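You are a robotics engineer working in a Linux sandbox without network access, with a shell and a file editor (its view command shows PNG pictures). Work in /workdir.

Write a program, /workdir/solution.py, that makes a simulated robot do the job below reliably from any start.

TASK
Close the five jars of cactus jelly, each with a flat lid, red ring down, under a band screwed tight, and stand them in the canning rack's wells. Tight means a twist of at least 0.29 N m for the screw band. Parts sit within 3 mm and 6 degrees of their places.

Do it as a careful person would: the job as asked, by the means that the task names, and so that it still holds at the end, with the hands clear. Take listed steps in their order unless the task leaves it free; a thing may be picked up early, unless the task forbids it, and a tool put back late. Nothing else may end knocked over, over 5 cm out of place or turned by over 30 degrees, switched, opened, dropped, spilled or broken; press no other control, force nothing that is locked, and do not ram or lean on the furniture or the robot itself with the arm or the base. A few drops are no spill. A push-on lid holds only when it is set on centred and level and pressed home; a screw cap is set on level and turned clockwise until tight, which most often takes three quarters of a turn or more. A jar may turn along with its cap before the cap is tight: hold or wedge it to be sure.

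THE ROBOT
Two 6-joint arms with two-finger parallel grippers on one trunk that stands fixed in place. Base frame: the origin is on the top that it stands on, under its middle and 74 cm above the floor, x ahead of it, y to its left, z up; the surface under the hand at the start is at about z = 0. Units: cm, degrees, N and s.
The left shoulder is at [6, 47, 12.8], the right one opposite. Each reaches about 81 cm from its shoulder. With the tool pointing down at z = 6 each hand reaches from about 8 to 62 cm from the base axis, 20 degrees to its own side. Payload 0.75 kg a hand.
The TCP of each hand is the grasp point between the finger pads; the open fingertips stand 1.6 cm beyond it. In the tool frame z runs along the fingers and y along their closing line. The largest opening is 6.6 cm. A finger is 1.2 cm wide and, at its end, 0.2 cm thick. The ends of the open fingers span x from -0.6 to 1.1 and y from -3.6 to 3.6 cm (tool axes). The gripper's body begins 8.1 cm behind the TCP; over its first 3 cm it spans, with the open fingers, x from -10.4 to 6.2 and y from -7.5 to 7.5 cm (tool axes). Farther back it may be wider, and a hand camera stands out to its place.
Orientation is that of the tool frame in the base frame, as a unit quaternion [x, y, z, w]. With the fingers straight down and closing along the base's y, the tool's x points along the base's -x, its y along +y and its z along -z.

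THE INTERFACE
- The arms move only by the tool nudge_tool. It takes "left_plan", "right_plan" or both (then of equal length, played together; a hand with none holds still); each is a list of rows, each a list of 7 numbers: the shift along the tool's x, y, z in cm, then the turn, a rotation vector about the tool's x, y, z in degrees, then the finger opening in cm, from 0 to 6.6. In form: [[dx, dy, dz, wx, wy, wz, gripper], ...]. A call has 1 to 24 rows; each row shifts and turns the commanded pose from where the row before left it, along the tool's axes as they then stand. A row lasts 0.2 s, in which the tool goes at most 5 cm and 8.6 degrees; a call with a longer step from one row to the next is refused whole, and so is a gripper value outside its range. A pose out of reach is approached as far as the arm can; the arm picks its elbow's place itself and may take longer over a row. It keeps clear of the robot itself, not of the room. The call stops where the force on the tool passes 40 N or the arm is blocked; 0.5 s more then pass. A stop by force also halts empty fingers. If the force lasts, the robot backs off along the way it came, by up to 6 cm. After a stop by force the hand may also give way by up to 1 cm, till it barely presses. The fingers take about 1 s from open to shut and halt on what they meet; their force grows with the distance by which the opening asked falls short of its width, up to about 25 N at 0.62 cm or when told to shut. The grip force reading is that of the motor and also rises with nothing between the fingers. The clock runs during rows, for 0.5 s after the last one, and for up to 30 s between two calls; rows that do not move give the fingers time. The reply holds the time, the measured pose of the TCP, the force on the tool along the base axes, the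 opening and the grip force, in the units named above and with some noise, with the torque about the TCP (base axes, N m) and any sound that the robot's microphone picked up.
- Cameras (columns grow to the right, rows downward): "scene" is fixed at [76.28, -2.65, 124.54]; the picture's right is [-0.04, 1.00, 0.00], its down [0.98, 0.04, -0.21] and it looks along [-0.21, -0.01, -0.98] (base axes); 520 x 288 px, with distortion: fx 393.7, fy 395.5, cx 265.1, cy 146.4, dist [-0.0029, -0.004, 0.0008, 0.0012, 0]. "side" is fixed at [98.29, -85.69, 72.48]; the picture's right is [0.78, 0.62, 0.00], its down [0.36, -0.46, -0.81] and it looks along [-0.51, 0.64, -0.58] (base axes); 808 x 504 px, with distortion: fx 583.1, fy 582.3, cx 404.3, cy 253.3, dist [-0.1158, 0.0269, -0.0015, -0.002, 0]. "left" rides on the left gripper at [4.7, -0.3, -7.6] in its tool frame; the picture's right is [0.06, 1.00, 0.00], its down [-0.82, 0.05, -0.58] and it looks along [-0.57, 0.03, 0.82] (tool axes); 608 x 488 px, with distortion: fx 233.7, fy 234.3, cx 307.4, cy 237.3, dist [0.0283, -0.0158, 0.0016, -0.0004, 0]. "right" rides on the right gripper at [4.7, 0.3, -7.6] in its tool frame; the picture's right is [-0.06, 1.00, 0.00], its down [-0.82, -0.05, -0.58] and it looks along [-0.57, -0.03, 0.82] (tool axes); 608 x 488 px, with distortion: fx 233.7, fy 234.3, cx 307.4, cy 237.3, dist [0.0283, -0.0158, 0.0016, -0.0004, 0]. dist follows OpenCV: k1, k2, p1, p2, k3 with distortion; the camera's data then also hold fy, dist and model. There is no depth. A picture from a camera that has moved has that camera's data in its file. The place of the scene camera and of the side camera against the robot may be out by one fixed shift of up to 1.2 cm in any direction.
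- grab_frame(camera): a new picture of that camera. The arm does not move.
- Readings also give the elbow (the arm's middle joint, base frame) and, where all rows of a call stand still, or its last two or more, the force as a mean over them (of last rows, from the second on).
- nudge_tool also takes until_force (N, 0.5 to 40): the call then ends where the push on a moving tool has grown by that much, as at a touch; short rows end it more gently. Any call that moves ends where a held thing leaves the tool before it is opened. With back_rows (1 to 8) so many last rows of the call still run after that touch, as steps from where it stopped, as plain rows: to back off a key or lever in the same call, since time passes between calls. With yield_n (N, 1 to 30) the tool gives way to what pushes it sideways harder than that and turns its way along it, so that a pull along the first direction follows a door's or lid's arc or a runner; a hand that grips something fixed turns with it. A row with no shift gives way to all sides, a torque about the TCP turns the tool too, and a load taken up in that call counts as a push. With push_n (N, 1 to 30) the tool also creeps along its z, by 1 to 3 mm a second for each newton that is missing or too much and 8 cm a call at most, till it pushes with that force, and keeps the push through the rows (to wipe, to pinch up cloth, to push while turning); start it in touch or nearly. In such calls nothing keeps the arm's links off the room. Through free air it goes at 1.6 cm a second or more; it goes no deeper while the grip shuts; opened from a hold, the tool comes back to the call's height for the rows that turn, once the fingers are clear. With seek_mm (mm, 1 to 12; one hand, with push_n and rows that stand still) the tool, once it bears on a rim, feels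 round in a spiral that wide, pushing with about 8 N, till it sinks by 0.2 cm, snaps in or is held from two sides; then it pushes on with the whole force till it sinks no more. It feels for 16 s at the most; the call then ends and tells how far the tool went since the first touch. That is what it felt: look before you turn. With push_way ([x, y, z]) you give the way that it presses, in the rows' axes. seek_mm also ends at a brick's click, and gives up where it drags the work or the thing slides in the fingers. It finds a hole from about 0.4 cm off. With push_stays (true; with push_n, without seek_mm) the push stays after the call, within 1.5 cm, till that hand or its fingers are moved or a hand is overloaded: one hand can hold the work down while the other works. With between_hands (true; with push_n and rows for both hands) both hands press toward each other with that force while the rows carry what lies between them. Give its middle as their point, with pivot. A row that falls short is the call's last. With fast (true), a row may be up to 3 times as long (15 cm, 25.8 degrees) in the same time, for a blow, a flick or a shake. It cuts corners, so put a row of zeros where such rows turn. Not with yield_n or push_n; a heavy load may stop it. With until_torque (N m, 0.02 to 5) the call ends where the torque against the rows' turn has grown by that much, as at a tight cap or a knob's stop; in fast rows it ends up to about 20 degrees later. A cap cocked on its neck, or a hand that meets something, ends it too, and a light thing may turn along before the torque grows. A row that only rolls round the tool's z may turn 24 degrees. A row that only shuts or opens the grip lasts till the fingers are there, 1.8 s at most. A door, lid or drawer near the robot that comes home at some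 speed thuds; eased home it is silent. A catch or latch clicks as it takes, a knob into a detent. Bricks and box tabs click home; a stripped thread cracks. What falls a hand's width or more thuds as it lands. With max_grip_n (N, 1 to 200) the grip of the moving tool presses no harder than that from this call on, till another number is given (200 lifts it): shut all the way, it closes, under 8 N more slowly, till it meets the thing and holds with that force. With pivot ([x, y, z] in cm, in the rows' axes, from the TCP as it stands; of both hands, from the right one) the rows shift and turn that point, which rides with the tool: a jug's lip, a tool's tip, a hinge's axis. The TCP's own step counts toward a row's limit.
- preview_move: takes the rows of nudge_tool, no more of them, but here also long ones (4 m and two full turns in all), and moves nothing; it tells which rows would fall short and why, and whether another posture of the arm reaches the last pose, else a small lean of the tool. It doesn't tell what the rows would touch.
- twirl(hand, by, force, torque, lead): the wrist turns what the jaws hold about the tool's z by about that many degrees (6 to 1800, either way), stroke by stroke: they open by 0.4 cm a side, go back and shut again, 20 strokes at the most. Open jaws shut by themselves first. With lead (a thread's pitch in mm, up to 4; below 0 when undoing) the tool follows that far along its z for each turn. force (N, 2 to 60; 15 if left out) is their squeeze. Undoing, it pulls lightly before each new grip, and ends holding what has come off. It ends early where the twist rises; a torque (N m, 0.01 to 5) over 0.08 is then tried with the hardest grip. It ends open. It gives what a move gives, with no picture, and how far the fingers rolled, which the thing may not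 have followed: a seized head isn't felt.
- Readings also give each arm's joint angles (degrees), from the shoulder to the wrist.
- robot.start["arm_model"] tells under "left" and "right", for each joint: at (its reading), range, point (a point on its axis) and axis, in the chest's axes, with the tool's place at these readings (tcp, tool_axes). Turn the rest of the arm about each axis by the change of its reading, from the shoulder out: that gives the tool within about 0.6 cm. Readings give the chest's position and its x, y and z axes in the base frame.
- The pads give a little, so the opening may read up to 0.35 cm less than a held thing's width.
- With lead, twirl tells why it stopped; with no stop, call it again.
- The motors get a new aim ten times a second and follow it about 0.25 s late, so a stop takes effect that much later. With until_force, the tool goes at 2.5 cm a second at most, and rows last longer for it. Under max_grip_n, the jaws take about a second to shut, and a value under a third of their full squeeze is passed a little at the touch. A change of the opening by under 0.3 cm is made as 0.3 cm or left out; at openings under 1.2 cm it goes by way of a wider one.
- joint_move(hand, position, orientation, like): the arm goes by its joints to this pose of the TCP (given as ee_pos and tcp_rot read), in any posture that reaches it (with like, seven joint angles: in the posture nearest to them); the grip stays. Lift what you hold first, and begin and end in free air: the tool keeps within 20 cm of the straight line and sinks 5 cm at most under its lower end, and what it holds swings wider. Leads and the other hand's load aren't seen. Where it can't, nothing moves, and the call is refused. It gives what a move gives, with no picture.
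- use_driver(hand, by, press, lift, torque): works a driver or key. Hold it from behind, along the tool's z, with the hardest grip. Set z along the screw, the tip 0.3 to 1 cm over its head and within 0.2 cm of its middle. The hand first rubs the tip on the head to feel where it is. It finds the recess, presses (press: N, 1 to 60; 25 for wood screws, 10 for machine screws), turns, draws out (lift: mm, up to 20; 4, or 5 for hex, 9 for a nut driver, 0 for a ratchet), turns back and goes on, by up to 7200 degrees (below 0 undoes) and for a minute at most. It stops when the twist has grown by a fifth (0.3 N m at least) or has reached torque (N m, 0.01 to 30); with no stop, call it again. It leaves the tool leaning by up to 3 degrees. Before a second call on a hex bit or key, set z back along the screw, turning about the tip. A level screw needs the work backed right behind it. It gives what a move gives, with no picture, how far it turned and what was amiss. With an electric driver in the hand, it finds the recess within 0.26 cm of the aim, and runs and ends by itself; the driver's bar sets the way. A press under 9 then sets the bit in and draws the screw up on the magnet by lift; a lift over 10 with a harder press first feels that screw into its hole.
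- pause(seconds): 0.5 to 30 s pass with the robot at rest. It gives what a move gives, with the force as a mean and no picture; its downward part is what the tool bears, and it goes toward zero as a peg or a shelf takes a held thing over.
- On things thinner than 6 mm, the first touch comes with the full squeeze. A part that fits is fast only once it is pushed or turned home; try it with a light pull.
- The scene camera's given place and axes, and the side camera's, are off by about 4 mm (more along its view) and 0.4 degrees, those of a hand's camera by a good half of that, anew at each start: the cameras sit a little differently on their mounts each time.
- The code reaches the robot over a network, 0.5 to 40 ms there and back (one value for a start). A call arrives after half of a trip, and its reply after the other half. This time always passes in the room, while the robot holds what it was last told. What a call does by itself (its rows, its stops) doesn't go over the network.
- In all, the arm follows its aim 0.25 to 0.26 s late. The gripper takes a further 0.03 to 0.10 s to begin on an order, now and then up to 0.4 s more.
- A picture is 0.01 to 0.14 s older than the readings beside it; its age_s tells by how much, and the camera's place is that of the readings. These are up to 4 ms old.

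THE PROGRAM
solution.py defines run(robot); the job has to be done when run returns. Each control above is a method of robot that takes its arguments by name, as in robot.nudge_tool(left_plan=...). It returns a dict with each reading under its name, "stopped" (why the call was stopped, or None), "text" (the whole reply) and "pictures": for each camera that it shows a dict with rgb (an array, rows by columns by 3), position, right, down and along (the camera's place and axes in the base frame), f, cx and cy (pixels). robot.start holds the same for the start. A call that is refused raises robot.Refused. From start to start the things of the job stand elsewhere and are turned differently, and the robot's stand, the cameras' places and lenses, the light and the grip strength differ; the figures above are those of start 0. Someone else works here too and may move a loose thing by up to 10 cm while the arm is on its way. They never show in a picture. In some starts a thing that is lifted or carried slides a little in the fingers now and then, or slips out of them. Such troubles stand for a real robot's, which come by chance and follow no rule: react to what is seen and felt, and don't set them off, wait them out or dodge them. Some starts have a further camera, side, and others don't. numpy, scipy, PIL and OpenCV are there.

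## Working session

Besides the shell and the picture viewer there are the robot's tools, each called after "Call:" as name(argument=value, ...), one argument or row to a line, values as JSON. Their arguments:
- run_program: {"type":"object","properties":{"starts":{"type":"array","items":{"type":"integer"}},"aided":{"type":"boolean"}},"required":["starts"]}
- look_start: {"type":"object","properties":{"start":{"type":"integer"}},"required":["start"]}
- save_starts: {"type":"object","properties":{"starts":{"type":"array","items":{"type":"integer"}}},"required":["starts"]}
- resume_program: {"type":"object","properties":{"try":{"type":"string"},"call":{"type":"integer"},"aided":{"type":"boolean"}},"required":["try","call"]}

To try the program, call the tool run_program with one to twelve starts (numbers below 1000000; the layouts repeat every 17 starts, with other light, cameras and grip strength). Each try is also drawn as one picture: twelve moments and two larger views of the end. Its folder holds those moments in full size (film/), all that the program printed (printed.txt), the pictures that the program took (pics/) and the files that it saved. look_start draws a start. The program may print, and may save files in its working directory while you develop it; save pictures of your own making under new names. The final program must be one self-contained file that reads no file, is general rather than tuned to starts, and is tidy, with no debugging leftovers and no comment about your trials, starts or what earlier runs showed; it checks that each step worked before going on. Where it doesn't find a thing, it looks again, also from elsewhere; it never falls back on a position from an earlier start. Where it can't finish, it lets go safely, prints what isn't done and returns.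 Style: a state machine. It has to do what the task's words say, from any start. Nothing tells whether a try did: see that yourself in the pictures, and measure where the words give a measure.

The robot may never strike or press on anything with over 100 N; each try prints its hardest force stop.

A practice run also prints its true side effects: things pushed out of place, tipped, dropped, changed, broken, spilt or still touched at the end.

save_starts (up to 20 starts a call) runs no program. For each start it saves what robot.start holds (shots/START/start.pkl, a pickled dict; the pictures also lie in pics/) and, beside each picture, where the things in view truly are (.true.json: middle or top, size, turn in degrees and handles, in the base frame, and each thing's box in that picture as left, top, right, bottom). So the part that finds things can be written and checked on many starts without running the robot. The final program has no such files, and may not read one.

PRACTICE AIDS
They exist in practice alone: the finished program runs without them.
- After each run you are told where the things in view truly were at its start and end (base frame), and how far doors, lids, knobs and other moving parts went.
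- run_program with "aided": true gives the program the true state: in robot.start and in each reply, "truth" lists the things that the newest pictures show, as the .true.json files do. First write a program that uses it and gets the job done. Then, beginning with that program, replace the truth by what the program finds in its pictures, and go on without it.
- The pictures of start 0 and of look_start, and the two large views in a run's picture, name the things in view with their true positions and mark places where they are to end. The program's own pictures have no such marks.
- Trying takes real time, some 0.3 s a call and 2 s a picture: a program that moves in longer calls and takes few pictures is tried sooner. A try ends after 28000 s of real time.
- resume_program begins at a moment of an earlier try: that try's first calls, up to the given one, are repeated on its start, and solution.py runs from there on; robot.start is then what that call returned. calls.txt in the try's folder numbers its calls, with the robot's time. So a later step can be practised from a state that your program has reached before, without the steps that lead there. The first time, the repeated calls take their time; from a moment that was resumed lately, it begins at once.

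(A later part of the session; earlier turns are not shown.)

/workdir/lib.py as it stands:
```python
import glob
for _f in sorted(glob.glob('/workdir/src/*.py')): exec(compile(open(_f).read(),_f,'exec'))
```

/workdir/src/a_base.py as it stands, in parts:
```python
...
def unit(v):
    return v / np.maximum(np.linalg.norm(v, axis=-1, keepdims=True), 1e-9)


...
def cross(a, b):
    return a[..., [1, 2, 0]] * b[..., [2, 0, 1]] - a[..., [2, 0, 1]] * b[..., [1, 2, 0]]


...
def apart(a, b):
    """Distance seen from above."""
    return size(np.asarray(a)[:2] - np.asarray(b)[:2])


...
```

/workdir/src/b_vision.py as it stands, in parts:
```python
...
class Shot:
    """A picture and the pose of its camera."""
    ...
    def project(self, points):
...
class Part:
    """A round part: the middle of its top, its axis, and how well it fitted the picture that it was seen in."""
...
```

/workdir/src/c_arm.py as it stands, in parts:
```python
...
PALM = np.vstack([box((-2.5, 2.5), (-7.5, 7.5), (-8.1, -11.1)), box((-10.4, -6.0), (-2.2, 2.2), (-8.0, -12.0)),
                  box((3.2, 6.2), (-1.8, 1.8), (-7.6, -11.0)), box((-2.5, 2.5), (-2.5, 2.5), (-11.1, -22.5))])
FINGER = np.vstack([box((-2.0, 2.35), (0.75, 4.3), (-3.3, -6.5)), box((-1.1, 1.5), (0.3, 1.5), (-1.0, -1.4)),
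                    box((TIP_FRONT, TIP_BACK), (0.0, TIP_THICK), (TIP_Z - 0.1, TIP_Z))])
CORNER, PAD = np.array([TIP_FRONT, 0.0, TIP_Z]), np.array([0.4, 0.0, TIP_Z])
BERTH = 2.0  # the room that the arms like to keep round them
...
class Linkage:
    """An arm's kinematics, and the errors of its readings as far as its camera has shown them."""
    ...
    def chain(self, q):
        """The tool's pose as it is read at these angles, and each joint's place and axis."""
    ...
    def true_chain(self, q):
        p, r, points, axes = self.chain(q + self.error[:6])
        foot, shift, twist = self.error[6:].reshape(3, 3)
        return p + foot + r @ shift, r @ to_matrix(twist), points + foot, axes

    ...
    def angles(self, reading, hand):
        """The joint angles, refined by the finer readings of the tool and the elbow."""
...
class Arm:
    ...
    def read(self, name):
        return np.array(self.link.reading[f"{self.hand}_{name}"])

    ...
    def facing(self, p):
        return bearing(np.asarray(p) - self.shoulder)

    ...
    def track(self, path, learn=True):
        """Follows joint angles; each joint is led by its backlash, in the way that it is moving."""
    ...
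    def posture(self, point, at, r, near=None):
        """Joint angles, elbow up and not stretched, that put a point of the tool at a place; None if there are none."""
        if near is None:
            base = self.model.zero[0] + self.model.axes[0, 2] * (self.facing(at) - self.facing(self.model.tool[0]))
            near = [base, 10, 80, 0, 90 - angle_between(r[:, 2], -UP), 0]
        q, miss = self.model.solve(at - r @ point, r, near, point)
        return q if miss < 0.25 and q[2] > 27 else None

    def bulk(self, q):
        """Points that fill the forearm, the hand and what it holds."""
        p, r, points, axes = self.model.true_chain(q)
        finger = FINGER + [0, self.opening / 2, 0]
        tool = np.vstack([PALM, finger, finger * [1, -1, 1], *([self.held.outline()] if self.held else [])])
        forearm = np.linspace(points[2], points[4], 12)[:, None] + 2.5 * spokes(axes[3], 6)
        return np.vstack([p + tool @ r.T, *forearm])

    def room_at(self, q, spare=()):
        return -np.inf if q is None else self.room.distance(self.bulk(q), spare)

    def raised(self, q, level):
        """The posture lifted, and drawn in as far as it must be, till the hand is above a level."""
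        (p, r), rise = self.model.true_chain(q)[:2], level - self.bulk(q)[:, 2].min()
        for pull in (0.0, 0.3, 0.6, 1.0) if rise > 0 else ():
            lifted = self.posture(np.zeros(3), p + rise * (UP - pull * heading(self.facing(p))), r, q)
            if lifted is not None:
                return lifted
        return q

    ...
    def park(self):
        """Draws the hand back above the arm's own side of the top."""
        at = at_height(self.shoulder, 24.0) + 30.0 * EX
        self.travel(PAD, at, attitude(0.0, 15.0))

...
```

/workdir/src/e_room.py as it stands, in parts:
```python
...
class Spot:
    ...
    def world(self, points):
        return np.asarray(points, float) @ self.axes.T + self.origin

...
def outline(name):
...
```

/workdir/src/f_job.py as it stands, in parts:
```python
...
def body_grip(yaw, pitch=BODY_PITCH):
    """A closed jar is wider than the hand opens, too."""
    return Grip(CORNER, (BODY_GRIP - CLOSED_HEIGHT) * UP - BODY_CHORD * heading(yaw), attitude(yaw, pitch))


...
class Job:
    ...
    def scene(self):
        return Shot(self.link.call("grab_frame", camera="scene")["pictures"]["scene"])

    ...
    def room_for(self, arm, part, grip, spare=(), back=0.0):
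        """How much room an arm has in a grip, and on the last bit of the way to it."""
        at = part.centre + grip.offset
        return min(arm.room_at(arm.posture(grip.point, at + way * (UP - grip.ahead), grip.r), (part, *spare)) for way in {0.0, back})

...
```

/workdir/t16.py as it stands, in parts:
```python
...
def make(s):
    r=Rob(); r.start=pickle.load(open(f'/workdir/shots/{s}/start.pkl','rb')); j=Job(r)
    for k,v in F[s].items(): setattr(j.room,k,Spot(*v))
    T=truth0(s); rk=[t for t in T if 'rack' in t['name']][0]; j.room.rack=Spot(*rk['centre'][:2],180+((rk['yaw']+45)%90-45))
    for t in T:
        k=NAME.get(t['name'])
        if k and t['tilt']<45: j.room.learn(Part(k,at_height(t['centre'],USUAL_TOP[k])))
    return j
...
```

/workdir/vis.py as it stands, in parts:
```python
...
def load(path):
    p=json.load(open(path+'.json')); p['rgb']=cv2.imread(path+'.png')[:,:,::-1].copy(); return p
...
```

Call:
resume_program(
  try="048_start3",
  call=95,
  aided=true,
)

```text
start 3: the program ran to its end; ended at 174 s after 4 calls; force stops 0; side effects: cj jar4 is still touched; cj lid4 is still touched; picture: runs/049_start3/film.png
truly, at the start (base frame, cm): canning rack middle [52.1, -4.1, 1.9], turned 3.0 degrees; jelly jar middle [50.8, -49.0, 5.8], turned 145.0 degrees; flat lid middle [59.4, 18.0, 2.4], turned 93.0 degrees; jelly jar middle [61.6, -28.0, 5.8], turned 7.0 degrees; flat lid middle [58.8, 28.4, 2.4], turned 93.0 degrees; jelly jar middle [61.4, -47.4, 5.8], turned 71.0 degrees; flat lid middle [58.3, 38.8, 2.4], turned 93.0 degrees; jelly jar middle [34.2, -26.4, 5.8], turned 8.0 degrees; flat lid middle [57.7, 49.2, 2.4], turned 93.0 degrees; jelly jar middle [46.3, -23.2, 5.8], turned 15.0 degrees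; flat lid middle [48.1, 22.6, 2.4], turned 93.0 degrees; screw band middle [37.4, 16.8, 1.8], turned 93.0 degrees; screw band middle [34.0, 27.2, 1.8], turned -111.0 degrees; screw band middle [36.3, 37.6, 1.8], turned 93.0 degrees; screw band middle [32.9, 47.8, 1.8], turned 4.0 degrees; screw band middle [47.0, 43.4, 1.8], turned 93.0 degrees
truly, at the end (base frame, cm): canning rack middle [52.1, -4.1, 1.9], turned 3.0 degrees; jelly jar middle [50.8, -49.0, 5.8], turned 145.0 degrees; flat lid middle [59.4, 18.0, 2.4], turned 93.0 degrees; jelly jar middle [61.6, -28.0, 5.8], turned 7.0 degrees; flat lid middle [58.8, 28.4, 2.4], turned 93.0 degrees; jelly jar middle [61.4, -47.4, 5.8], turned 71.0 degrees; flat lid middle [58.3, 38.8, 2.4], turned 93.0 degrees; jelly jar middle [34.2, -26.4, 5.8], turned 8.0 degrees; flat lid middle [57.7, 49.2, 2.4], turned 93.0 degrees; jelly jar middle [36.8, 16.5, 8.5], turned 40.0 degrees; flat lid middle [37.5, 46.4, 24.1], turned 149.0 degrees; screw band middle [45.6, 31.6, 1.8], turned 119.0 degrees; screw band middle [34.0, 27.2, 1.8], turned -111.0 degrees; screw band middle [36.3, 37.6, 1.8], turned 93.0 degrees; screw band middle [32.9, 47.8, 1.8], turned 4.0 degrees; screw band middle [47.0, 43.4, 1.8], turned 93.0 degrees
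95 == bring_jar t 162 real 41
  ! stop 99 t: 173.8
left_ee_pos: [36.17, 46.18, 24.86]
left_tcp_rot: [-0.01, 0.992, -0.031, 0.118]
left_contact_force: [3.6, 0.5, 2.0]
left_ft_torque: [-0.02, 0.09, -0.06]
left_gripper_width: 6.28
left_finger_force: 29.2
left_joint angles: [-0.8, -19.6, 0.0, 107.4, 3.7, 78.8, 0.0]
left_elbow: [1.52, 46.91, 43.07]
right_ee_pos: [36.87, 15.43, 13.76]
right_tcp_rot: [-0.52, 0.785, 0.181, 0.284]
right_contact_force: [8.6, 19.7, -3.0]
right_ft_torque: [0.1, -0.04, -0.08]
right_gripper_width: 6.55
right_finger_force: 31.6
right_joint angles: [63.1, 51.0, 0.0, 34.8, 2.3, 54.9, -4.6]
right_elbow: [18.2, -22.8, 26.99]
right joints allow a turn about the tool's z of: [180.0, -170.0]
the right upper arm leant on something, up to 38 N
chest position: [-0.0, -0.0, 12.79]
chest axes: [[1.0, 0.0, -0.0001], [0.0, 1.0, 0.0], [0.0001, 0.0, 1.0]]
hardest press of base, trunk or arm so far: 32 N
stops so far: 1
stopped in row 7 (right hand): the arm was blocked; the commanded pose is now the measured one command [36.19 15.93 13.54] rows [[-1.1  -0.04 -1.81  0.04 -1.54 -0.54  5.6 ]
 [ 0.98  0.29  1.16 -0.48  0.64  0.12  5.6 ]
 [ 1.97 -0.19  2.91  0.05  2.16  0.37  5.6 ]
 [ 0.53  0.04  1.23 -0.   -0.01 -0.04  5.6 ]
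 [ 0.56 -0.02  1.21  0.04 -0.01  0.05  5.6 ]
 [ 0.36 -0.09  0.72  0.07 -0.    0.16  5.6 ]
 [ 0.15 -0.08  0.3   0.05 -0.    0.12  5.6 ]]
Trouble: stopped in row 7 (right hand): the arm was blocked
```

```bash
cd /workdir && cat t16.py; ls shots/0 shots/0/pics; python3 - <<'EOF'
import pickle,lib,numpy as np,cv2
from lib import *
st=pickle.load(open('shots/0/start.pkl','rb'))
sh=Shot(st['pictures']['side'])
im=cv2.cvtColor(np.asarray(st['pictures']['side']['rgb']),cv2.COLOR_RGB2BGR)
Z=3
im=np.clip(255*(im/255.)**0.6,0,255).astype(np.uint8)
im=cv2.resize(im,None,fx=Z,fy=Z,interpolation=cv2.INTER_CUBIC)
for hand in ('left','right'):
    m=Linkage(st,hand); q=m.angles(st,hand); p,r,pts,ax=m.chain(q)
    print(hand,q,pts,ax, m.zero)
    for k in (1,2,4):
        for s in (-5,0,5):
            u=sh.project(pts[k]+s*ax[k]); cv2.circle(im,(int((u[0]+.5)*Z),int((u[1]+.5)*Z)),3,(0,255,0) if s else (0,0,255),-1)
cv2.imwrite('w/a.png',im[:900,300:2100])
EOF
```

```text
from lib import *
from exp import truth0,NAME
import sys
F=pickle.load(open('w/fix.pkl','rb'))
class Rob: pass
def make(s):
    r=Rob(); r.start=pickle.load(open(f'/workdir/shots/{s}/start.pkl','rb')); j=Job(r)
    for k,v in F[s].items(): setattr(j.room,k,Spot(*v))
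    T=truth0(s); rk=[t for t in T if 'rack' in t['name']][0]; j.room.rack=Spot(*rk['centre'][:2],180+((rk['yaw']+45)%90-45))
    for t in T:
        k=NAME.get(t['name'])
        if k and t['tilt']<45: j.room.learn(Part(k,at_height(t['centre'],USUAL_TOP[k])))
    return j
if __name__=='__main__':
  for s in map(int,sys.argv[1:] or range(17)):
    j=make(s); t=time.time(); L,R=j.left,j.right
    import lib; lib.log=lambda *a:None
    j.choose_station(); st=j.station
    out='%d station %s in %.1f m %.1f dL %.0f dR %.0f bands %d'%(s,st[:2].round(1),j.room.mat.inside(st,MAT_SIZE),j.station_merit(st),apart(st,L.shoulder),apart(st,R.shoulder),sum(apart(b.centre,st)<8.5 for b in j.loose('band')))
    for b in j.loose('band'):
        if apart(b.centre,st)<8.5:
            j.room.forget(b); sp=j.free_spot(L,j.room.mat,MAT_SIZE,[st,st+2*EY]); out+=' aside %.1f'%min(apart(sp,p.centre) for p in j.room.parts); j.room.learn(Part('band',at_height(sp,2.65)))
    print(out); out='   '
    for n in range(5):
        pitches=[p for p in (40,45,35,50) if R.posture(PAD,st+11*UP,attitude(R.facing(st),p)) is not None]
        jars=sorted(j.loose('jar'),key=lambda jar:apart(jar.centre,j.room.rack.origin))
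        def d(arm,p,g): return '%.0f/%.0f:%.1f'%(angle_between(g.r[:,2],-UP),wrap(bearing(g.ahead)-arm.facing(p.centre)),j.room_for(arm,p,g,(),3.))
        if jars:
            jar,g=j.best_grip(R,jars,lambda jar:(neck_grip(R.facing(jar.centre),p) for p in pitches)); out+='J'+d(R,jar,g); j.room.forget(jar)
        if not any(apart(l.centre,st)<14 for l in j.loose('lid')): j.work=j.room.learn(Part('jar',st+9.6*UP))
        p,g,_=j.choose('lid',None,lambda l:lid_grips(L.facing(l.centre))); out+=' L'+d(L,p,g); j.room.forget(p)
        j.work=j.room.learn(Part('jar',st+9.6*UP))
        p,g,_=j.choose('band',None,lambda l:band_grips(L.facing(l.centre),UP)); out+=' B'+d(L,p,g); j.room.forget(p)
        k=j.next_well(); others=j.loose('jar')+list(j.stowed.values())
        out+=' S%.1f W%.0f:%.1f | '%(j.room_round(Part('closed jar',st+10*UP),others),(j.room.rack.yaw+72*k)%360,j.room_round(j.jar_in(k),others))
        j.room.forget(j.work); j.work=None; j.stowed[k]=j.room.learn(j.jar_in(k))
    print(out,'%.1fs'%(time.time()-t))
shots/0:
pics
start.pkl

shots/0/pics:
000_left.json
000_left.png
000_left.true.json
000_right.json
000_right.png
000_right.true.json
000_scene.json
000_scene.png
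000_scene.true.json
000_side.json
000_side.png
000_side.true.json
left [39.69  3.75 83.19 -0.   94.25 39.3 ] [[ 6.01 47.02  7.99]
 [ 6.01 47.02 12.79]
 [12.1  41.97 42.34]
 [27.46 29.22 43.4 ]
 [35.15 22.84 43.94]
 [34.98 22.98 33.46]] [[ 0.    0.   -1.  ]
 [ 0.64  0.77  0.  ]
 [ 0.64  0.77 -0.  ]
 [-0.77  0.64 -0.05]
 [ 0.64  0.77 -0.  ]
 [ 0.02 -0.01  1.  ]] [39.65  3.75 83.2   0.01 94.25 39.33]
right [52.01 15.66 72.97  0.02 92.62 51.61] [[  6.01 -46.98   7.99]
 [  6.01 -46.98  12.79]
 [ 14.53 -36.08  40.07]
 [ 26.83 -20.32  40.55]
 [ 32.98 -12.44  40.79]
 [ 32.84 -12.62  30.32]] [[ 0.    0.    1.  ]
 [-0.79  0.62  0.  ]
 [-0.79  0.62 -0.  ]
 [ 0.62  0.79  0.02]
 [-0.79  0.62  0.  ]
 [-0.01 -0.02 -1.  ]] [52.   15.69 72.93  0.05 92.64 51.55]
```

View /workdir/w/a.png

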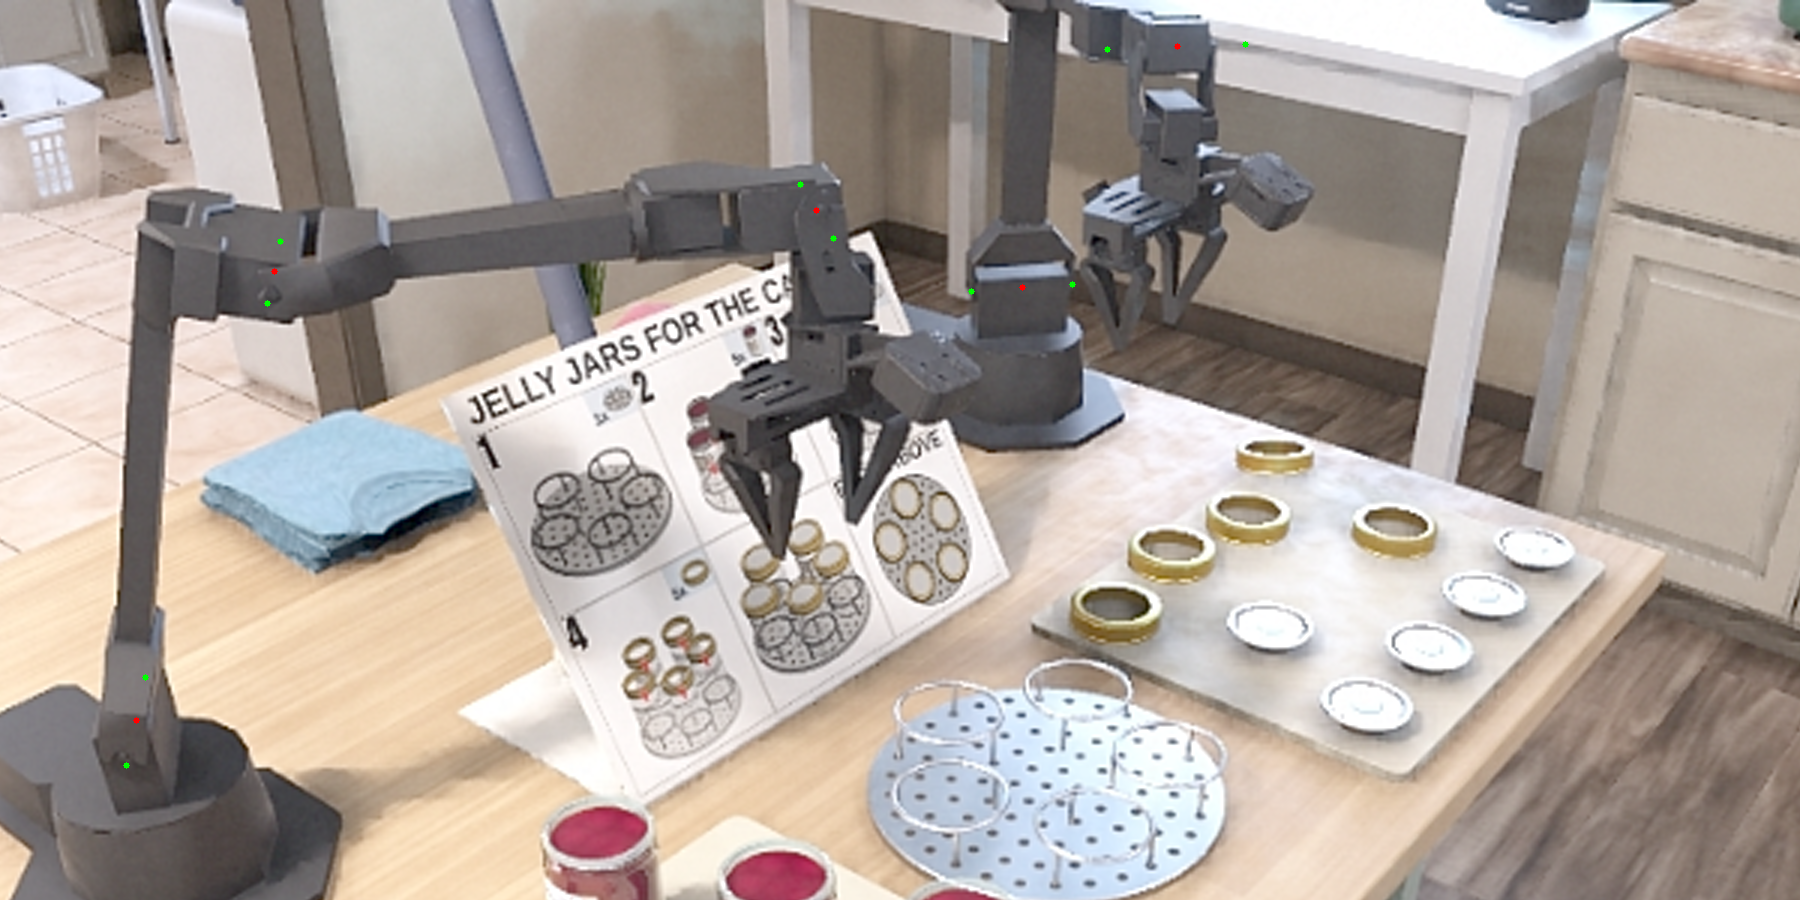

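```bash
cd /workdir && python3 - <<'EOF'
s=open('src/c_arm.py').read()
old=s[s.index('        """Points that fill the forearm, the hand'):s.index('    def room_at(')]
new='''        """Points that fill the arm's links, the hand and what it holds."""
        p, r, points, axes = self.model.true_chain(q)
        finger = FINGER + [0, self.opening / 2, 0]
        tool = np.vstack([PALM, finger, finger * [1, -1, 1], *([self.held.outline()] if self.held else [])])
        links = [points[first] + shape @ np.array([way, axes[1], cross(way, axes[1])]) for first, shape, way in
                 ((1, UPPER_ARM, unit(points[2] - points[1])), (2, FOREARM, unit(points[4] - points[2])))]
        return np.vstack([p + tool @ r.T, *links])

'''
s=s.replace(old,new)
s=s.replace('''CORNER, PAD =''','''# The links, from their joints: along them, along the joint's axis, and across.
UPPER_ARM = box((10.0, 32.0), (-4.8, 4.8), (-2.0, 2.0))
FOREARM = np.linspace(box((0, 0), (-5.2, 5.2), (-2.0, 2.0)), box((30, 30), (-5.2, 5.2), (-2.0, 2.0)) * [1, 0.5, 1.2], 12).reshape(-1, 3)
CORNER, PAD =''')
s=s.replace('''        (p, r), rise = self.model.true_chain(q)[:2], level - self.bulk(q)[:, 2].min()''','''        (p, r), rise = self.model.true_chain(q)[:2], level - self.bulk(q)[:-len(UPPER_ARM) - len(FOREARM), 2].min()''')
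open('src/c_arm.py','w').write(s)
EOF
python3 - <<'EOF'
import pickle,lib,numpy as np
from lib import *
job,state=pickle.load(open('runs/048_start3/state_95.pkl','rb'))
arm=job.right
print(len(UPPER_ARM),len(FOREARM),len(PALM))
for q in ([63.1, 51.0, 34.8, 2.3, 54.9, -4.6],[63.6,46.95,32.93,2.69,60.18,-4.86]):
    q=np.array(q); print(arm.room_at(q), arm.model.true_chain(q)[2][2])
EOF
time python3 t16.py 2>&1 | cut -c1-250 | tail -40
```

```text
150 432 246
-0.8922440873910169 [ 18.11 -21.11  26.93]
-0.22595904044969117 [ 17.43 -21.95  28.81]
0 station [36.8 17.4] in 4.8 m 0.7 dL 43 dR 71 bands 1 aside 10.4
   J40/0:1.9 L20/0:2.5 B15/0:2.3 S0.4 W38:8.4 | J40/0:1.9 L20/0:1.9 B15/0:4.2 S0.4 W110:3.3 | J40/0:10.0 L20/0:2.1 B15/0:6.1 S0.4 W326:4.3 | J40/0:19.1 L20/0:2.6 B15/0:7.6 S0.4 W182:4.5 |  L20/0:13.6 B15/0:19.7 S0.4 W254:1.4 |  1.2s
1 station [40.5 11.4] in 4.8 m -1.3 dL 50 dR 68 bands 1 aside 9.8
   J40/0:2.3 L20/0:2.6 B15/0:3.1 S-1.7 W36:-0.4 | J40/0:3.9 L28/0:1.6 B15/0:6.9 S-1.7 W108:-0.0 | J40/0:3.8 L20/0:2.0 B15/0:3.8 S-1.7 W324:1.4 | J40/0:1.9 L20/0:2.3 B15/0:7.4 S-1.7 W180:3.6 | J40/0:7.7 L20/0:10.7 B15/0:21.9 S-1.7 W252:0.9 |  1.2s
2 station [43.2 11.4] in 4.8 m 2.5 dL 52 dR 69 bands 1 aside 8.8
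   J40/0:2.6 L20/-20:2.1 B15/0:3.4 S2.2 W39:8.2 | J40/0:6.1 L28/0:1.6 B15/0:3.4 S2.2 W327:3.7 | J40/0:2.5 L20/0:2.0 B15/0:3.9 S2.2 W111:3.9 | J40/0:12.0 L20/0:2.2 B15/0:7.5 S2.2 W255:6.8 | J40/0:19.2 L20/0:12.5 B15/0:17.6 S2.2 W183:0.9 |  1.3s
3 station [36.5 16.9] in 4.8 m 0.7 dL 43 dR 71 bands 1 aside 9.8
   J40/0:1.9 L20/0:2.6 B15/0:2.2 S0.3 W39:7.3 | J40/0:7.5 L20/0:1.9 B15/0:4.1 S0.3 W111:3.6 | J40/0:4.2 L20/0:2.0 B15/0:3.9 S0.3 W327:4.0 | J40/0:1.9 L20/0:2.4 B15/0:7.8 S0.3 W183:6.9 | J40/0:19.1 L20/0:12.3 B15/0:16.8 S0.3 W255:0.9 |  1.3s
4 station [39.6 12.5] in 4.8 m 1.0 dL 48 dR 68 bands 1 aside 11.1
   J40/0:1.8 L20/0:2.9 B15/-25:1.9 S0.6 W35:5.3 | J40/0:4.9 L20/0:1.9 B15/0:4.8 S0.6 W107:3.1 | J40/0:10.2 L20/0:2.0 B15/0:5.9 S0.6 W323:4.1 | J40/0:16.5 L20/0:2.4 B15/0:9.5 S0.6 W179:0.5 |  L20/0:4.0 B15/0:21.4 S0.6 W251:1.2 |  1.3s
5 station [41.8 12.7] in 4.8 m -1.1 dL 50 dR 70 bands 1 aside 9.7
   J40/0:4.6 L20/0:2.5 B15/0:3.7 S-1.5 W33:1.5 | J40/0:3.2 L20/0:1.9 B15/0:2.7 S-1.5 W105:3.1 | J40/0:1.9 L20/0:2.0 B15/0:5.9 S-1.5 W321:3.6 | J40/0:6.9 L20/0:2.3 B15/0:7.2 S-1.5 W177:-0.2 | J40/0:8.7 L20/0:13.6 B15/0:19.3 S-1.5 W249:1.1 |  1.2s
6 station [39.5 13. ] in 4.8 m -0.3 dL 48 dR 69 bands 1 aside 10.7
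   J40/0:1.9 L20/0:2.0 B15/0:3.1 S-0.7 W35:1.0 | J40/0:1.7 L20/0:1.9 B15/0:4.0 S-0.7 W107:2.2 | J40/0:9.8 L20/0:2.0 B15/0:4.6 S-0.7 W323:4.1 | J40/0:11.1 L20/0:2.4 B15/0:4.7 S-0.7 W179:3.8 | J40/0:11.3 L20/0:14.4 B15/0:17.8 S-0.7 W251:1.1 |  1.4s
7 station [40.3 11.7] in 4.8 m 0.4 dL 49 dR 68 bands 1 aside 10.6
   J40/0:4.6 L20/-20:2.1 B15/0:2.1 S0.0 W30:3.3 | J40/0:9.3 L20/0:1.9 B15/0:3.4 S0.0 W102:3.3 | J40/0:5.9 L20/0:2.0 B15/0:8.2 S0.0 W318:4.3 | J40/0:13.0 L20/0:2.4 B15/0:4.0 S0.0 W174:2.6 |  L20/0:4.6 B15/0:21.6 S0.0 W246:1.4 |  1.2s
8 station [41.4 11.3] in 4.8 m -0.5 dL 50 dR 68 bands 1 aside 9.7
   J40/0:2.3 L20/0:2.7 B15/0:1.9 S-0.9 W177:3.1 | J40/0:4.5 L28/0:1.6 B15/0:5.0 S-0.9 W249:0.9 | J40/0:4.8 L20/0:2.0 B15/0:3.8 S-0.9 W33:-1.6 | J40/0:1.9 L20/0:2.3 B15/0:7.6 S-0.9 W105:-1.8 | J40/0:9.4 L20/0:12.2 B15/0:18.7 S-0.9 W321:-1.8 |  1.2s
9 station [34.9 18.7] in 4.8 m -0.7 dL 40 dR 72 bands 1 aside 11.3
   J45/0:4.0 L20/20:2.2 B15/0:2.3 S-1.1 W37:5.4 | J45/0:8.4 L20/0:1.9 B15/0:3.6 S-1.1 W109:3.1 | J45/0:5.3 L20/0:2.1 B15/0:6.0 S-1.1 W325:4.4 | J45/0:6.9 L20/0:2.7 B15/0:8.3 S-1.1 W181:2.7 | J45/0:16.8 L20/0:14.5 B15/0:19.1 S-1.1 W253:1.7 |  1.4s
10 station [42.4 14.2] in 6.0 m -1.6 dL 49 dR 71 bands 1 aside 11.0
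   J40/0:2.8 L20/0:3.1 B15/0:3.1 S-2.2 W178:3.3 | J40/0:3.0 L20/0:1.9 B15/0:4.3 S-2.2 W34:-2.0 | J40/0:4.0 L20/0:2.0 B15/0:4.3 S-2.2 W322:0.2 | J40/0:3.6 L20/0:2.4 B15/0:6.2 S-2.2 W106:-1.8 | J40/0:4.6 L20/0:12.6 B15/0:18.7 S-2.2 W250:0.9 |  1.3s
11 station [42.5  9.7] in 4.8 m 1.5 dL 52 dR 67 bands 1 aside 11.1
   J40/0:4.0 L20/0:3.2 B15/0:1.9 S1.2 W33:9.2 | J40/0:9.8 L28/0:1.6 B15/0:5.0 S1.2 W105:3.6 | J40/0:2.1 L20/0:2.0 B15/0:6.8 S1.2 W321:4.0 | J40/0:22.3 L20/0:2.2 B15/0:6.5 S1.2 W177:4.4 |  L20/0:13.1 B15/0:14.4 S1.2 W249:0.9 |  1.2s
12 station [41.7 12.1] in 4.8 m 1.6 dL 50 dR 69 bands 1 aside 8.0
   J40/0:3.6 L20/0:2.4 B15/25:2.0 S1.2 W34:7.6 | J40/0:1.9 L28/0:1.6 B15/0:1.6 S1.2 W106:3.5 | J40/0:2.0 L20/0:2.0 B15/0:3.9 S1.2 W322:4.1 | J40/0:2.6 L20/0:2.3 B15/0:8.1 S1.2 W178:5.8 | J40/0:16.3 L20/0:3.6 B15/0:12.3 S1.2 W250:1.1 |  1.3s
13 station [41.4 10.3] in 4.8 m -0.0 dL 51 dR 67 bands 1 aside 11.0
   J40/0:1.9 L20/0:5.2 B15/0:3.3 S-0.4 W35:0.8 | J40/0:4.3 L28/0:1.6 B15/0:3.1 S-0.4 W107:0.8 | J40/0:4.3 L20/0:2.0 B15/0:5.6 S-0.4 W323:3.6 | J40/0:4.5 L20/0:2.2 B15/0:7.3 S-0.4 W179:4.7 | J40/0:10.8 L20/0:3.1 B15/0:17.5 S-0.4 W251:0.9 |  1.2s
14 station [44.  11.2] in 6.0 m -1.5 dL 52 dR 70 bands 1 aside 12.5
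   J40/0:3.3 L20/0:3.8 B15/0:2.1 S-2.1 W36:-1.7 | J40/0:1.9 L28/0:1.6 B15/0:5.2 S-2.1 W108:0.2 | J40/0:2.6 L20/0:2.0 B15/0:7.2 S-2.1 W324:0.1 | J40/0:3.9 L20/0:2.2 B15/0:5.6 S-2.1 W180:2.8 | J40/0:5.8 L20/0:11.7 B15/0:21.0 S-2.1 W252:0.9 |  1.2s
15 station [37.7 15.7] in 4.8 m 0.9 dL 45 dR 70 bands 1 aside 11.4
   J40/0:5.2 L20/0:3.2 B15/0:2.2 S0.6 W37:10.3 | J40/0:14.1 L20/0:1.9 B15/0:4.9 S0.6 W109:3.4 | J40/0:25.5 L20/0:2.0 B15/0:5.1 S0.6 W325:4.2 |  L20/0:2.4 B15/0:4.8 S0.6 W181:1.9 |  L20/0:15.1 B15/0:12.6 S0.6 W253:1.3 |  1.3s
16 station [39.9 12. ] in 4.8 m 2.1 dL 49 dR 68 bands 1 aside 11.3
   J40/0:2.9 L20/0:5.8 B15/0:1.6 S1.7 W38:7.4 | J40/0:10.0 L28/0:1.6 B15/0:4.1 S1.7 W110:3.7 | J40/0:2.3 L20/0:2.0 B15/0:5.6 S1.7 W326:3.8 | J40/0:14.5 L20/0:2.3 B15/0:10.1 S1.7 W182:3.5 | J40/0:17.1 L20/0:3.5 B15/0:20.2 S1.7 W254:0.9 |  1.1s
real	0m24.992s
user	0m23.778s
sys	0m0.257s
```

```bash
cd /workdir && cat > t17.py <<'EOF'
from t16 import *
import lib; lib.log=lambda *a:None
for s in range(17):
    j=make(s); R=j.right; room=j.room
    corner=room.mat.world(np.array([4.8,4.8,1.0])-np.array([*MAT_SIZE,0])/2)
    ws=sorted(map(j.jar_in,range(5)),key=lambda o:apart(o.centre,R.shoulder))
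    out='%2d card %s %.0f rack %s st %s '%(s,room.card.origin[:2].round(1),room.card.yaw,room.rack.origin[:2].round(1),corner[:2].round(1))
    jar=Part('closed jar',corner+10.02*UP)
    for others in ([],ws[1:]):
        room.parts=others; out+=' |'
        for off in (0,10,20,30,40):
            g=body_grip(R.facing(corner)+off); out+=' %5.1f'%j.room_for(R,jar,g,(room.rack,),2.0)
    out+=' | q2'
    for off in (0,10,20,30,40):
        g=body_grip(R.facing(corner)+off); q=R.posture(CORNER,jar.centre+1.5*g.ahead,g.r); out+=' %3.0f'%(q[2] if q is not None else 0)
    print(out)
EOF
python3 t17.py
```

```text
 0 card [25.8 -2.5] -2 rack [45.5 -4. ] st [36.8 17.4]  |   0.4   1.4   2.0   1.8  -inf |   0.4   0.4   1.2  -0.2  -inf | q2  37  35   0   0   0
 1 card [ 28.8 -14.4] -2 rack [ 51. -10.] st [40.5 11.4]  |  -1.7  -2.2  -2.3  -2.9  -2.7 |  -1.7  -2.2  -2.3  -2.9  -2.7 | q2  58  57  53  46  34
 2 card [30.  -5.2] -9 rack [55.5 -9. ] st [43.2 11.4]  |   2.2   3.1   3.6   3.6   3.2 |   2.2   2.2   1.2   1.0   1.7 | q2  51  49  45  35   0
 3 card [26.8 -2. ] 1 rack [52.1 -4.1] st [36.5 16.9]  |   0.3   0.5   0.7   0.9  -inf |   0.3   0.5   0.7   0.9  -inf | q2  41  39  32   0   0
 4 card [32.1 -4.4] 1 rack [48.2 -8.7] st [39.6 11.3]  |   0.7   1.3   1.6   0.6  -0.3 |   0.1  -0.6   0.0   0.5  -1.2 | q2  60  59  55  49  38
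 5 card [ 31.6 -11.9] 7 rack [ 48.9 -11.1] st [41.8 12.7]  |  -1.5  -2.1  -2.3  -2.9  -3.0 |  -1.5  -2.1  -2.3  -2.9  -3.0 | q2  49  47  42  32   0
 6 card [28.8 -9.6] 2 rack [50.8 -7.8] st [39.5 13. ]  |  -0.6  -1.3  -1.5  -2.7  -2.6 |  -0.6  -1.3  -1.5  -2.7  -2.6 | q2  53  52  48  39   0
 7 card [31.  -9.9] -3 rack [ 49.3 -11.5] st [40.3 11.7]  |   0.0   0.1  -1.0  -1.3  -1.7 |   0.0   0.1  -1.0  -1.3  -1.7 | q2  57  56  52  44  31
 8 card [ 30.8 -12. ] 6 rack [54.5 -9.8] st [41.4 11.3]  |  -0.9  -1.4  -1.7  -2.5  -3.0 |  -0.9  -1.4  -1.7  -2.5  -3.0 | q2  56  54  50  43  29
 9 card [27.  -4.4] 0 rack [44.7 -3.4] st [34.9 18.7]  |  -1.1  -1.1  -0.8  -1.1  -inf |  -1.1  -1.1  -0.8  -1.1  -inf | q2  33  30   0   0   0
10 card [ 29.3 -13.6] 6 rack [ 54.2 -10.1] st [39.9 13. ]  |  -2.2  -2.5  -2.8  -2.5  -2.9 |  -2.2  -2.5  -2.8  -2.5  -2.9 | q2  52  51  46  38   0
11 card [32.7  0.5] 0 rack [ 53.7 -10.9] st [42.5  9.7]  |   1.2   1.9   2.4   3.3   3.3 |   1.2   1.9   1.0   0.9   1.6 | q2  60  58  55  48  37
12 card [29.8 -8. ] -12 rack [50.8 -9.2] st [41.6 10.9]  |   1.8   2.5   3.1   3.1   2.8 |   0.9  -0.1   0.0   0.4  -0.2 | q2  57  56  52  45  32
13 card [ 29.5 -11.4] -2 rack [57.1 -9.4] st [41.4 10.3]  |  -0.4  -1.0  -1.2  -1.2  -1.5 |  -0.4  -1.0  -1.2  -1.2  -1.5 | q2  60  58  55  48  37
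14 card [ 31.5 -16.2] 1 rack [52.3 -9.3] st [42.9 10. ]  |  -2.0  -1.8  -2.6  -2.3  -2.9 |  -2.0  -1.8  -2.6  -2.3  -2.9 | q2  58  56  52  45  33
15 card [29.8  6.2] 2 rack [47.9 -4.5] st [37.8 14.5]  |   0.9   2.3   3.3   4.2   4.3 |   0.4  -0.6  -0.5   0.3  -0.6 | q2  51  49  45  36   0
16 card [29.9 -6. ] -5 rack [ 48.7 -11.3] st [39.8  9.6]  |   3.2   3.0   2.6   2.5   2.4 |   0.7   0.3   0.3   0.8  -0.6 | q2  66  65  61  56  47
```

```bash
cd /workdir && cat > solution.py <<'EOF'
import sys; sys.path.insert(0,'/workdir')
from lib import *
def run(robot):
    job=Job(robot); R=job.right
    R.park(); job.left.park(); job.room.fit(job.scene()); print(job.room.card.origin, job.room.card.yaw)
    for base in (58,45,68):
        up=np.array([base,5,70,0,60,0.])
        R.track(np.linspace(R.q,np.r_[R.q[0],up[1:]],12)[1:]); R.track(np.linspace(R.q,up,12)[1:])
        for q1 in range(15,58,2):
            q=np.array([base,q1,max(70-1.2*(q1-5),28),0,40,0.])
            try: R.track(np.linspace(R.q,q,4)[1:] if q1>15 else np.linspace(R.q,q,8)[1:])
            except Trouble as t: print('stop',t); break
            txt=[l for l in job.link.reading['text'].split('\n') if 'leant' in l]
            print(base,q1,R.q[:3],'%.1f'%R.room_at(R.q),R.read('contact_force'),txt)
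            if txt: break
EOF
```

```text
(no output)
```

Call:
run_program(
  starts=[14],
)

```text
start 14: the program ran to its end; ended at 96 s after 60 calls; force stops 0; side effects: cj leaflet is still touched; picture: runs/050_start14/film.png
truly, at the start (base frame, cm): canning rack middle [52.3, -9.3, 1.9], turned 90.0 degrees; jelly jar middle [66.2, -43.1, 5.8], turned 3.0 degrees; flat lid middle [65.0, 10.9, 2.4], turned 93.0 degrees; jelly jar middle [38.0, -39.9, 5.8], turned 80.0 degrees; flat lid middle [64.5, 21.3, 2.4], turned 93.0 degrees; jelly jar middle [62.5, -32.6, 5.8], turned -13.0 degrees; flat lid middle [63.9, 31.7, 2.4], turned 93.0 degrees; jelly jar middle [46.1, -50.8, 5.8], turned -35.0 degrees; flat lid middle [63.4, 42.1, 2.4], turned 93.0 degrees; jelly jar middle [50.7, -29.7, 5.8], turned 139.0 degrees; flat lid middle [53.8, 15.5, 2.4], turned 93.0 degrees; screw band middle [43.0, 9.8, 1.8], turned 93.0 degrees; screw band middle [42.5, 20.2, 1.8], turned 93.0 degrees; screw band middle [38.8, 31.3, 1.8], turned -64.0 degrees; screw band middle [39.7, 46.2, 1.6], turned 138.0 degrees; screw band middle [53.9, 41.8, 1.8], turned -169.0 degrees
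truly, at the end (base frame, cm): canning rack middle [52.3, -9.3, 1.9], turned 90.0 degrees; jelly jar middle [66.2, -43.1, 5.8], turned 3.0 degrees; flat lid middle [65.0, 10.9, 2.4], turned 93.0 degrees; jelly jar middle [38.0, -39.9, 5.8], turned 80.0 degrees; flat lid middle [64.5, 21.3, 2.4], turned 93.0 degrees; jelly jar middle [62.5, -32.6, 5.8], turned -13.0 degrees; flat lid middle [63.9, 31.7, 2.4], turned 93.0 degrees; jelly jar middle [46.1, -50.8, 5.8], turned -35.0 degrees; flat lid middle [63.4, 42.1, 2.4], turned 93.0 degrees; jelly jar middle [50.7, -29.7, 5.8], turned 139.0 degrees; flat lid middle [53.8, 15.5, 2.4], turned 93.0 degrees; screw band middle [43.0, 9.8, 1.8], turned 93.0 degrees; screw band middle [42.5, 20.2, 1.8], turned 93.0 degrees; screw band middle [38.8, 31.3, 1.8], turned -64.0 degrees; screw band middle [39.7, 46.2, 1.6], turned 138.0 degrees; screw band middle [53.9, 41.8, 1.8], turned -169.0 degrees
4.8, 28.59]
right joints allow a turn about the tool's z of: [170.0, -170.0]
the right upper arm leant on something, up to 20 N
chest position: [-0.01, -0.0, 12.8]
chest axes: [[1.0, 0.0, 0.0], [0.0, 1.0, -0.0001], [0.0, 0.0001, 1.0]]
stops so far: 1
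stopped in row 4 (right hand): the arm was blocked (upper arm on something outside); the commanded pose is now the measured one command [45.15 15.37 26.05] rows [[-0.69 -0.04 -0.33  0.1  -0.83  0.45  6.6 ]
 [ 0.67 -0.01  0.48  0.02  0.68  0.04  6.6 ]
 [ 0.67 -0.01  0.48  0.02  0.68  0.04  6.6 ]
 [ 0.67 -0.01  0.48  0.02  0.68  0.04  6.6 ]]
stop stopped in row 4 (right hand): the arm was blocked (upper arm on something outside)
45 15 [44.74 15.21 57.43] 2.8 [-5.2 -5.4 -4.3] []
45 17 [45.05 17.2  55.46] 2.3 [-6.1 -7.5 -6.3] []
45 19 [45.08 18.74 53.79] 2.0 [-7.5 -7.  -5.7] []
45 21 [45.08 21.2  50.25] 1.5 [-8.4 -8.3 -7.6] []
45 23 [45.08 22.8  49.08] 1.2 [-8.2 -8.3 -6.9] []
45 25 [45.08 25.04 45.71] 0.6 [-9.1 -9.2 -6.6] []
45 27 [45.07 27.08 43.46] 0.0 [-8.8 -7.7 -6.2] []
45 29 [45.06 29.13 40.78] -0.3 [-9.9 -9.4 -7. ] []
45 31 [45.04 31.33 38.11] -0.6 [-10.3 -10.2  -6.5] []
45 33 [45.03 33.32 35.74] -0.9 [-10.6  -9.8  -7.3] []
45 35 [45.02 34.66 34.7 ] -1.1 [-10.  -10.2  -6.6] []
45 37 [45.04 37.3  31.1 ] -1.5 [ -9.9 -11.3  -7.2] []
45 39 [45.01 39.23 28.61] -1.8 [-10.4 -10.4  -6.1] []
45 41 [45.02 41.13 27.65] -2.4 [-11.9 -11.8  -6.8] []
45 43 [45.   42.49 30.  ] -2.9 [1.8 2.4 3.2] ['the right upper arm leant on something, up to 5 N']
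68 15 [67.88 15.19 57.57] 2.5 [-2.6 -7.1 -4. ] []
68 17 [67.89 17.18 55.41] 2.0 [ -2.7 -10.6  -7.1] []
68 19 [68.06 18.76 53.86] 1.6 [ -3.1 -10.   -5.7] []
68 21 [68.06 20.95 50.82] 1.0 [ -5.9 -10.1  -5.7] []
68 23 [68.07 22.94 48.12] 0.7 [ -4.6 -11.6  -7. ] []
68 25 [68.06 24.91 46.04] 0.3 [ -5.2 -10.6  -6. ] []
68 27 [68.04 27.53 42.41] -0.3 [ -5.9 -11.9  -8. ] []
68 29 [68.03 28.67 41.73] -0.5 [-1.1 -1.8  0.8] []
68 31 [68.01 30.98 38.9 ] -1.1 [ -5.2 -13.4  -6.8] []
68 33 [68.   33.12 36.21] -1.6 [-2.9 -4.3 -1.8] []
68 35 [68.02 35.4  33.22] -2.2 [ -5.2 -13.4  -7.5] []
68 37 [68.01 36.63 32.29] -2.4 [ -6.3 -13.1  -5.6] []
68 39 [68.01 39.23 28.57] -2.2 [ -5.8 -13.7  -7. ] []
68 41 [67.99 40.43 28.6 ] -2.5 [0.4 0.4 3.6] []
68 43 [67.98 43.4  27.85] -2.7 [1.9 4.4 2.7] []
68 45 [67.98 45.07 28.49] -2.8 [-1.8 -4.9 -0.2] []
68 47 [67.96 47.3  26.82] -3.0 [ -6.4 -15.6  -5.5] []
68 49 [67.96 48.1  29.08] -2.9 [ -9.9 -23.3  -4.2] ['the right upper arm leant on something, up to 19 N']
```

```bash
cd /workdir && grep -E "^(58|\[)" runs/050*/printed.txt | cut -c1-150; grep -E "right_joint|right_elbow" runs/050*/printed.txt
```

```text
[ 31.6  -16.85   0.  ] 1.375
58 15 [58.37 15.11 57.09] 2.9 [-2.4 -5.8 -2.7] []
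58 17 [58.16 16.87 55.85] 2.5 [-6.2 -7.3 -5.8] []
58 19 [58.09 19.1  53.  ] 2.0 [-4.9 -6.4 -4.6] []
58 21 [58.11 20.98 50.71] 1.6 [ -5.  -10.6  -6.5] []
58 23 [58.08 22.55 49.15] 1.2 [-6.6 -8.5 -6.2] []
58 25 [58.11 25.22 45.49] 0.5 [ -7.3 -10.4  -7.3] []
58 27 [58.06 27.35 42.97] -0.0 [ -7.  -10.7  -6.4] []
58 29 [58.05 28.69 41.7 ] -0.3 [-4.9 -7.4 -3.1] []
58 31 [58.05 30.95 38.94] -0.9 [ -8.4 -11.8  -7.1] []
58 33 [58.02 33.4  35.59] -1.5 [ -8.4 -11.9  -7.1] []
58 35 [58.02 35.65 32.62] -1.9 [ -8.2 -12.5  -7.5] []
58 37 [58.   36.36 32.79] -2.0 [-4.6 -6.9 -2. ] []
58 39 [57.99 38.67 30.08] -2.1 [ -8.2 -12.2  -7.3] []
58 41 [57.99 41.32 27.49] -2.4 [ -6.6 -10.6  -5.5] []
58 43 [57.99 42.6  29.11] -2.4 [1.  0.8 2.9] []
58 45 [58.   44.87 27.92] -2.6 [ -8.2 -14.   -5.1] []
58 47 [58.   47.08 28.09] -2.9 [-2.5 -4.1  0.4] []
right_joint angles: [58.0, 47.7, 0.0, 27.3, 0.5, 40.2, -0.2]
right_elbow: [19.89, -24.8, 28.59]
```

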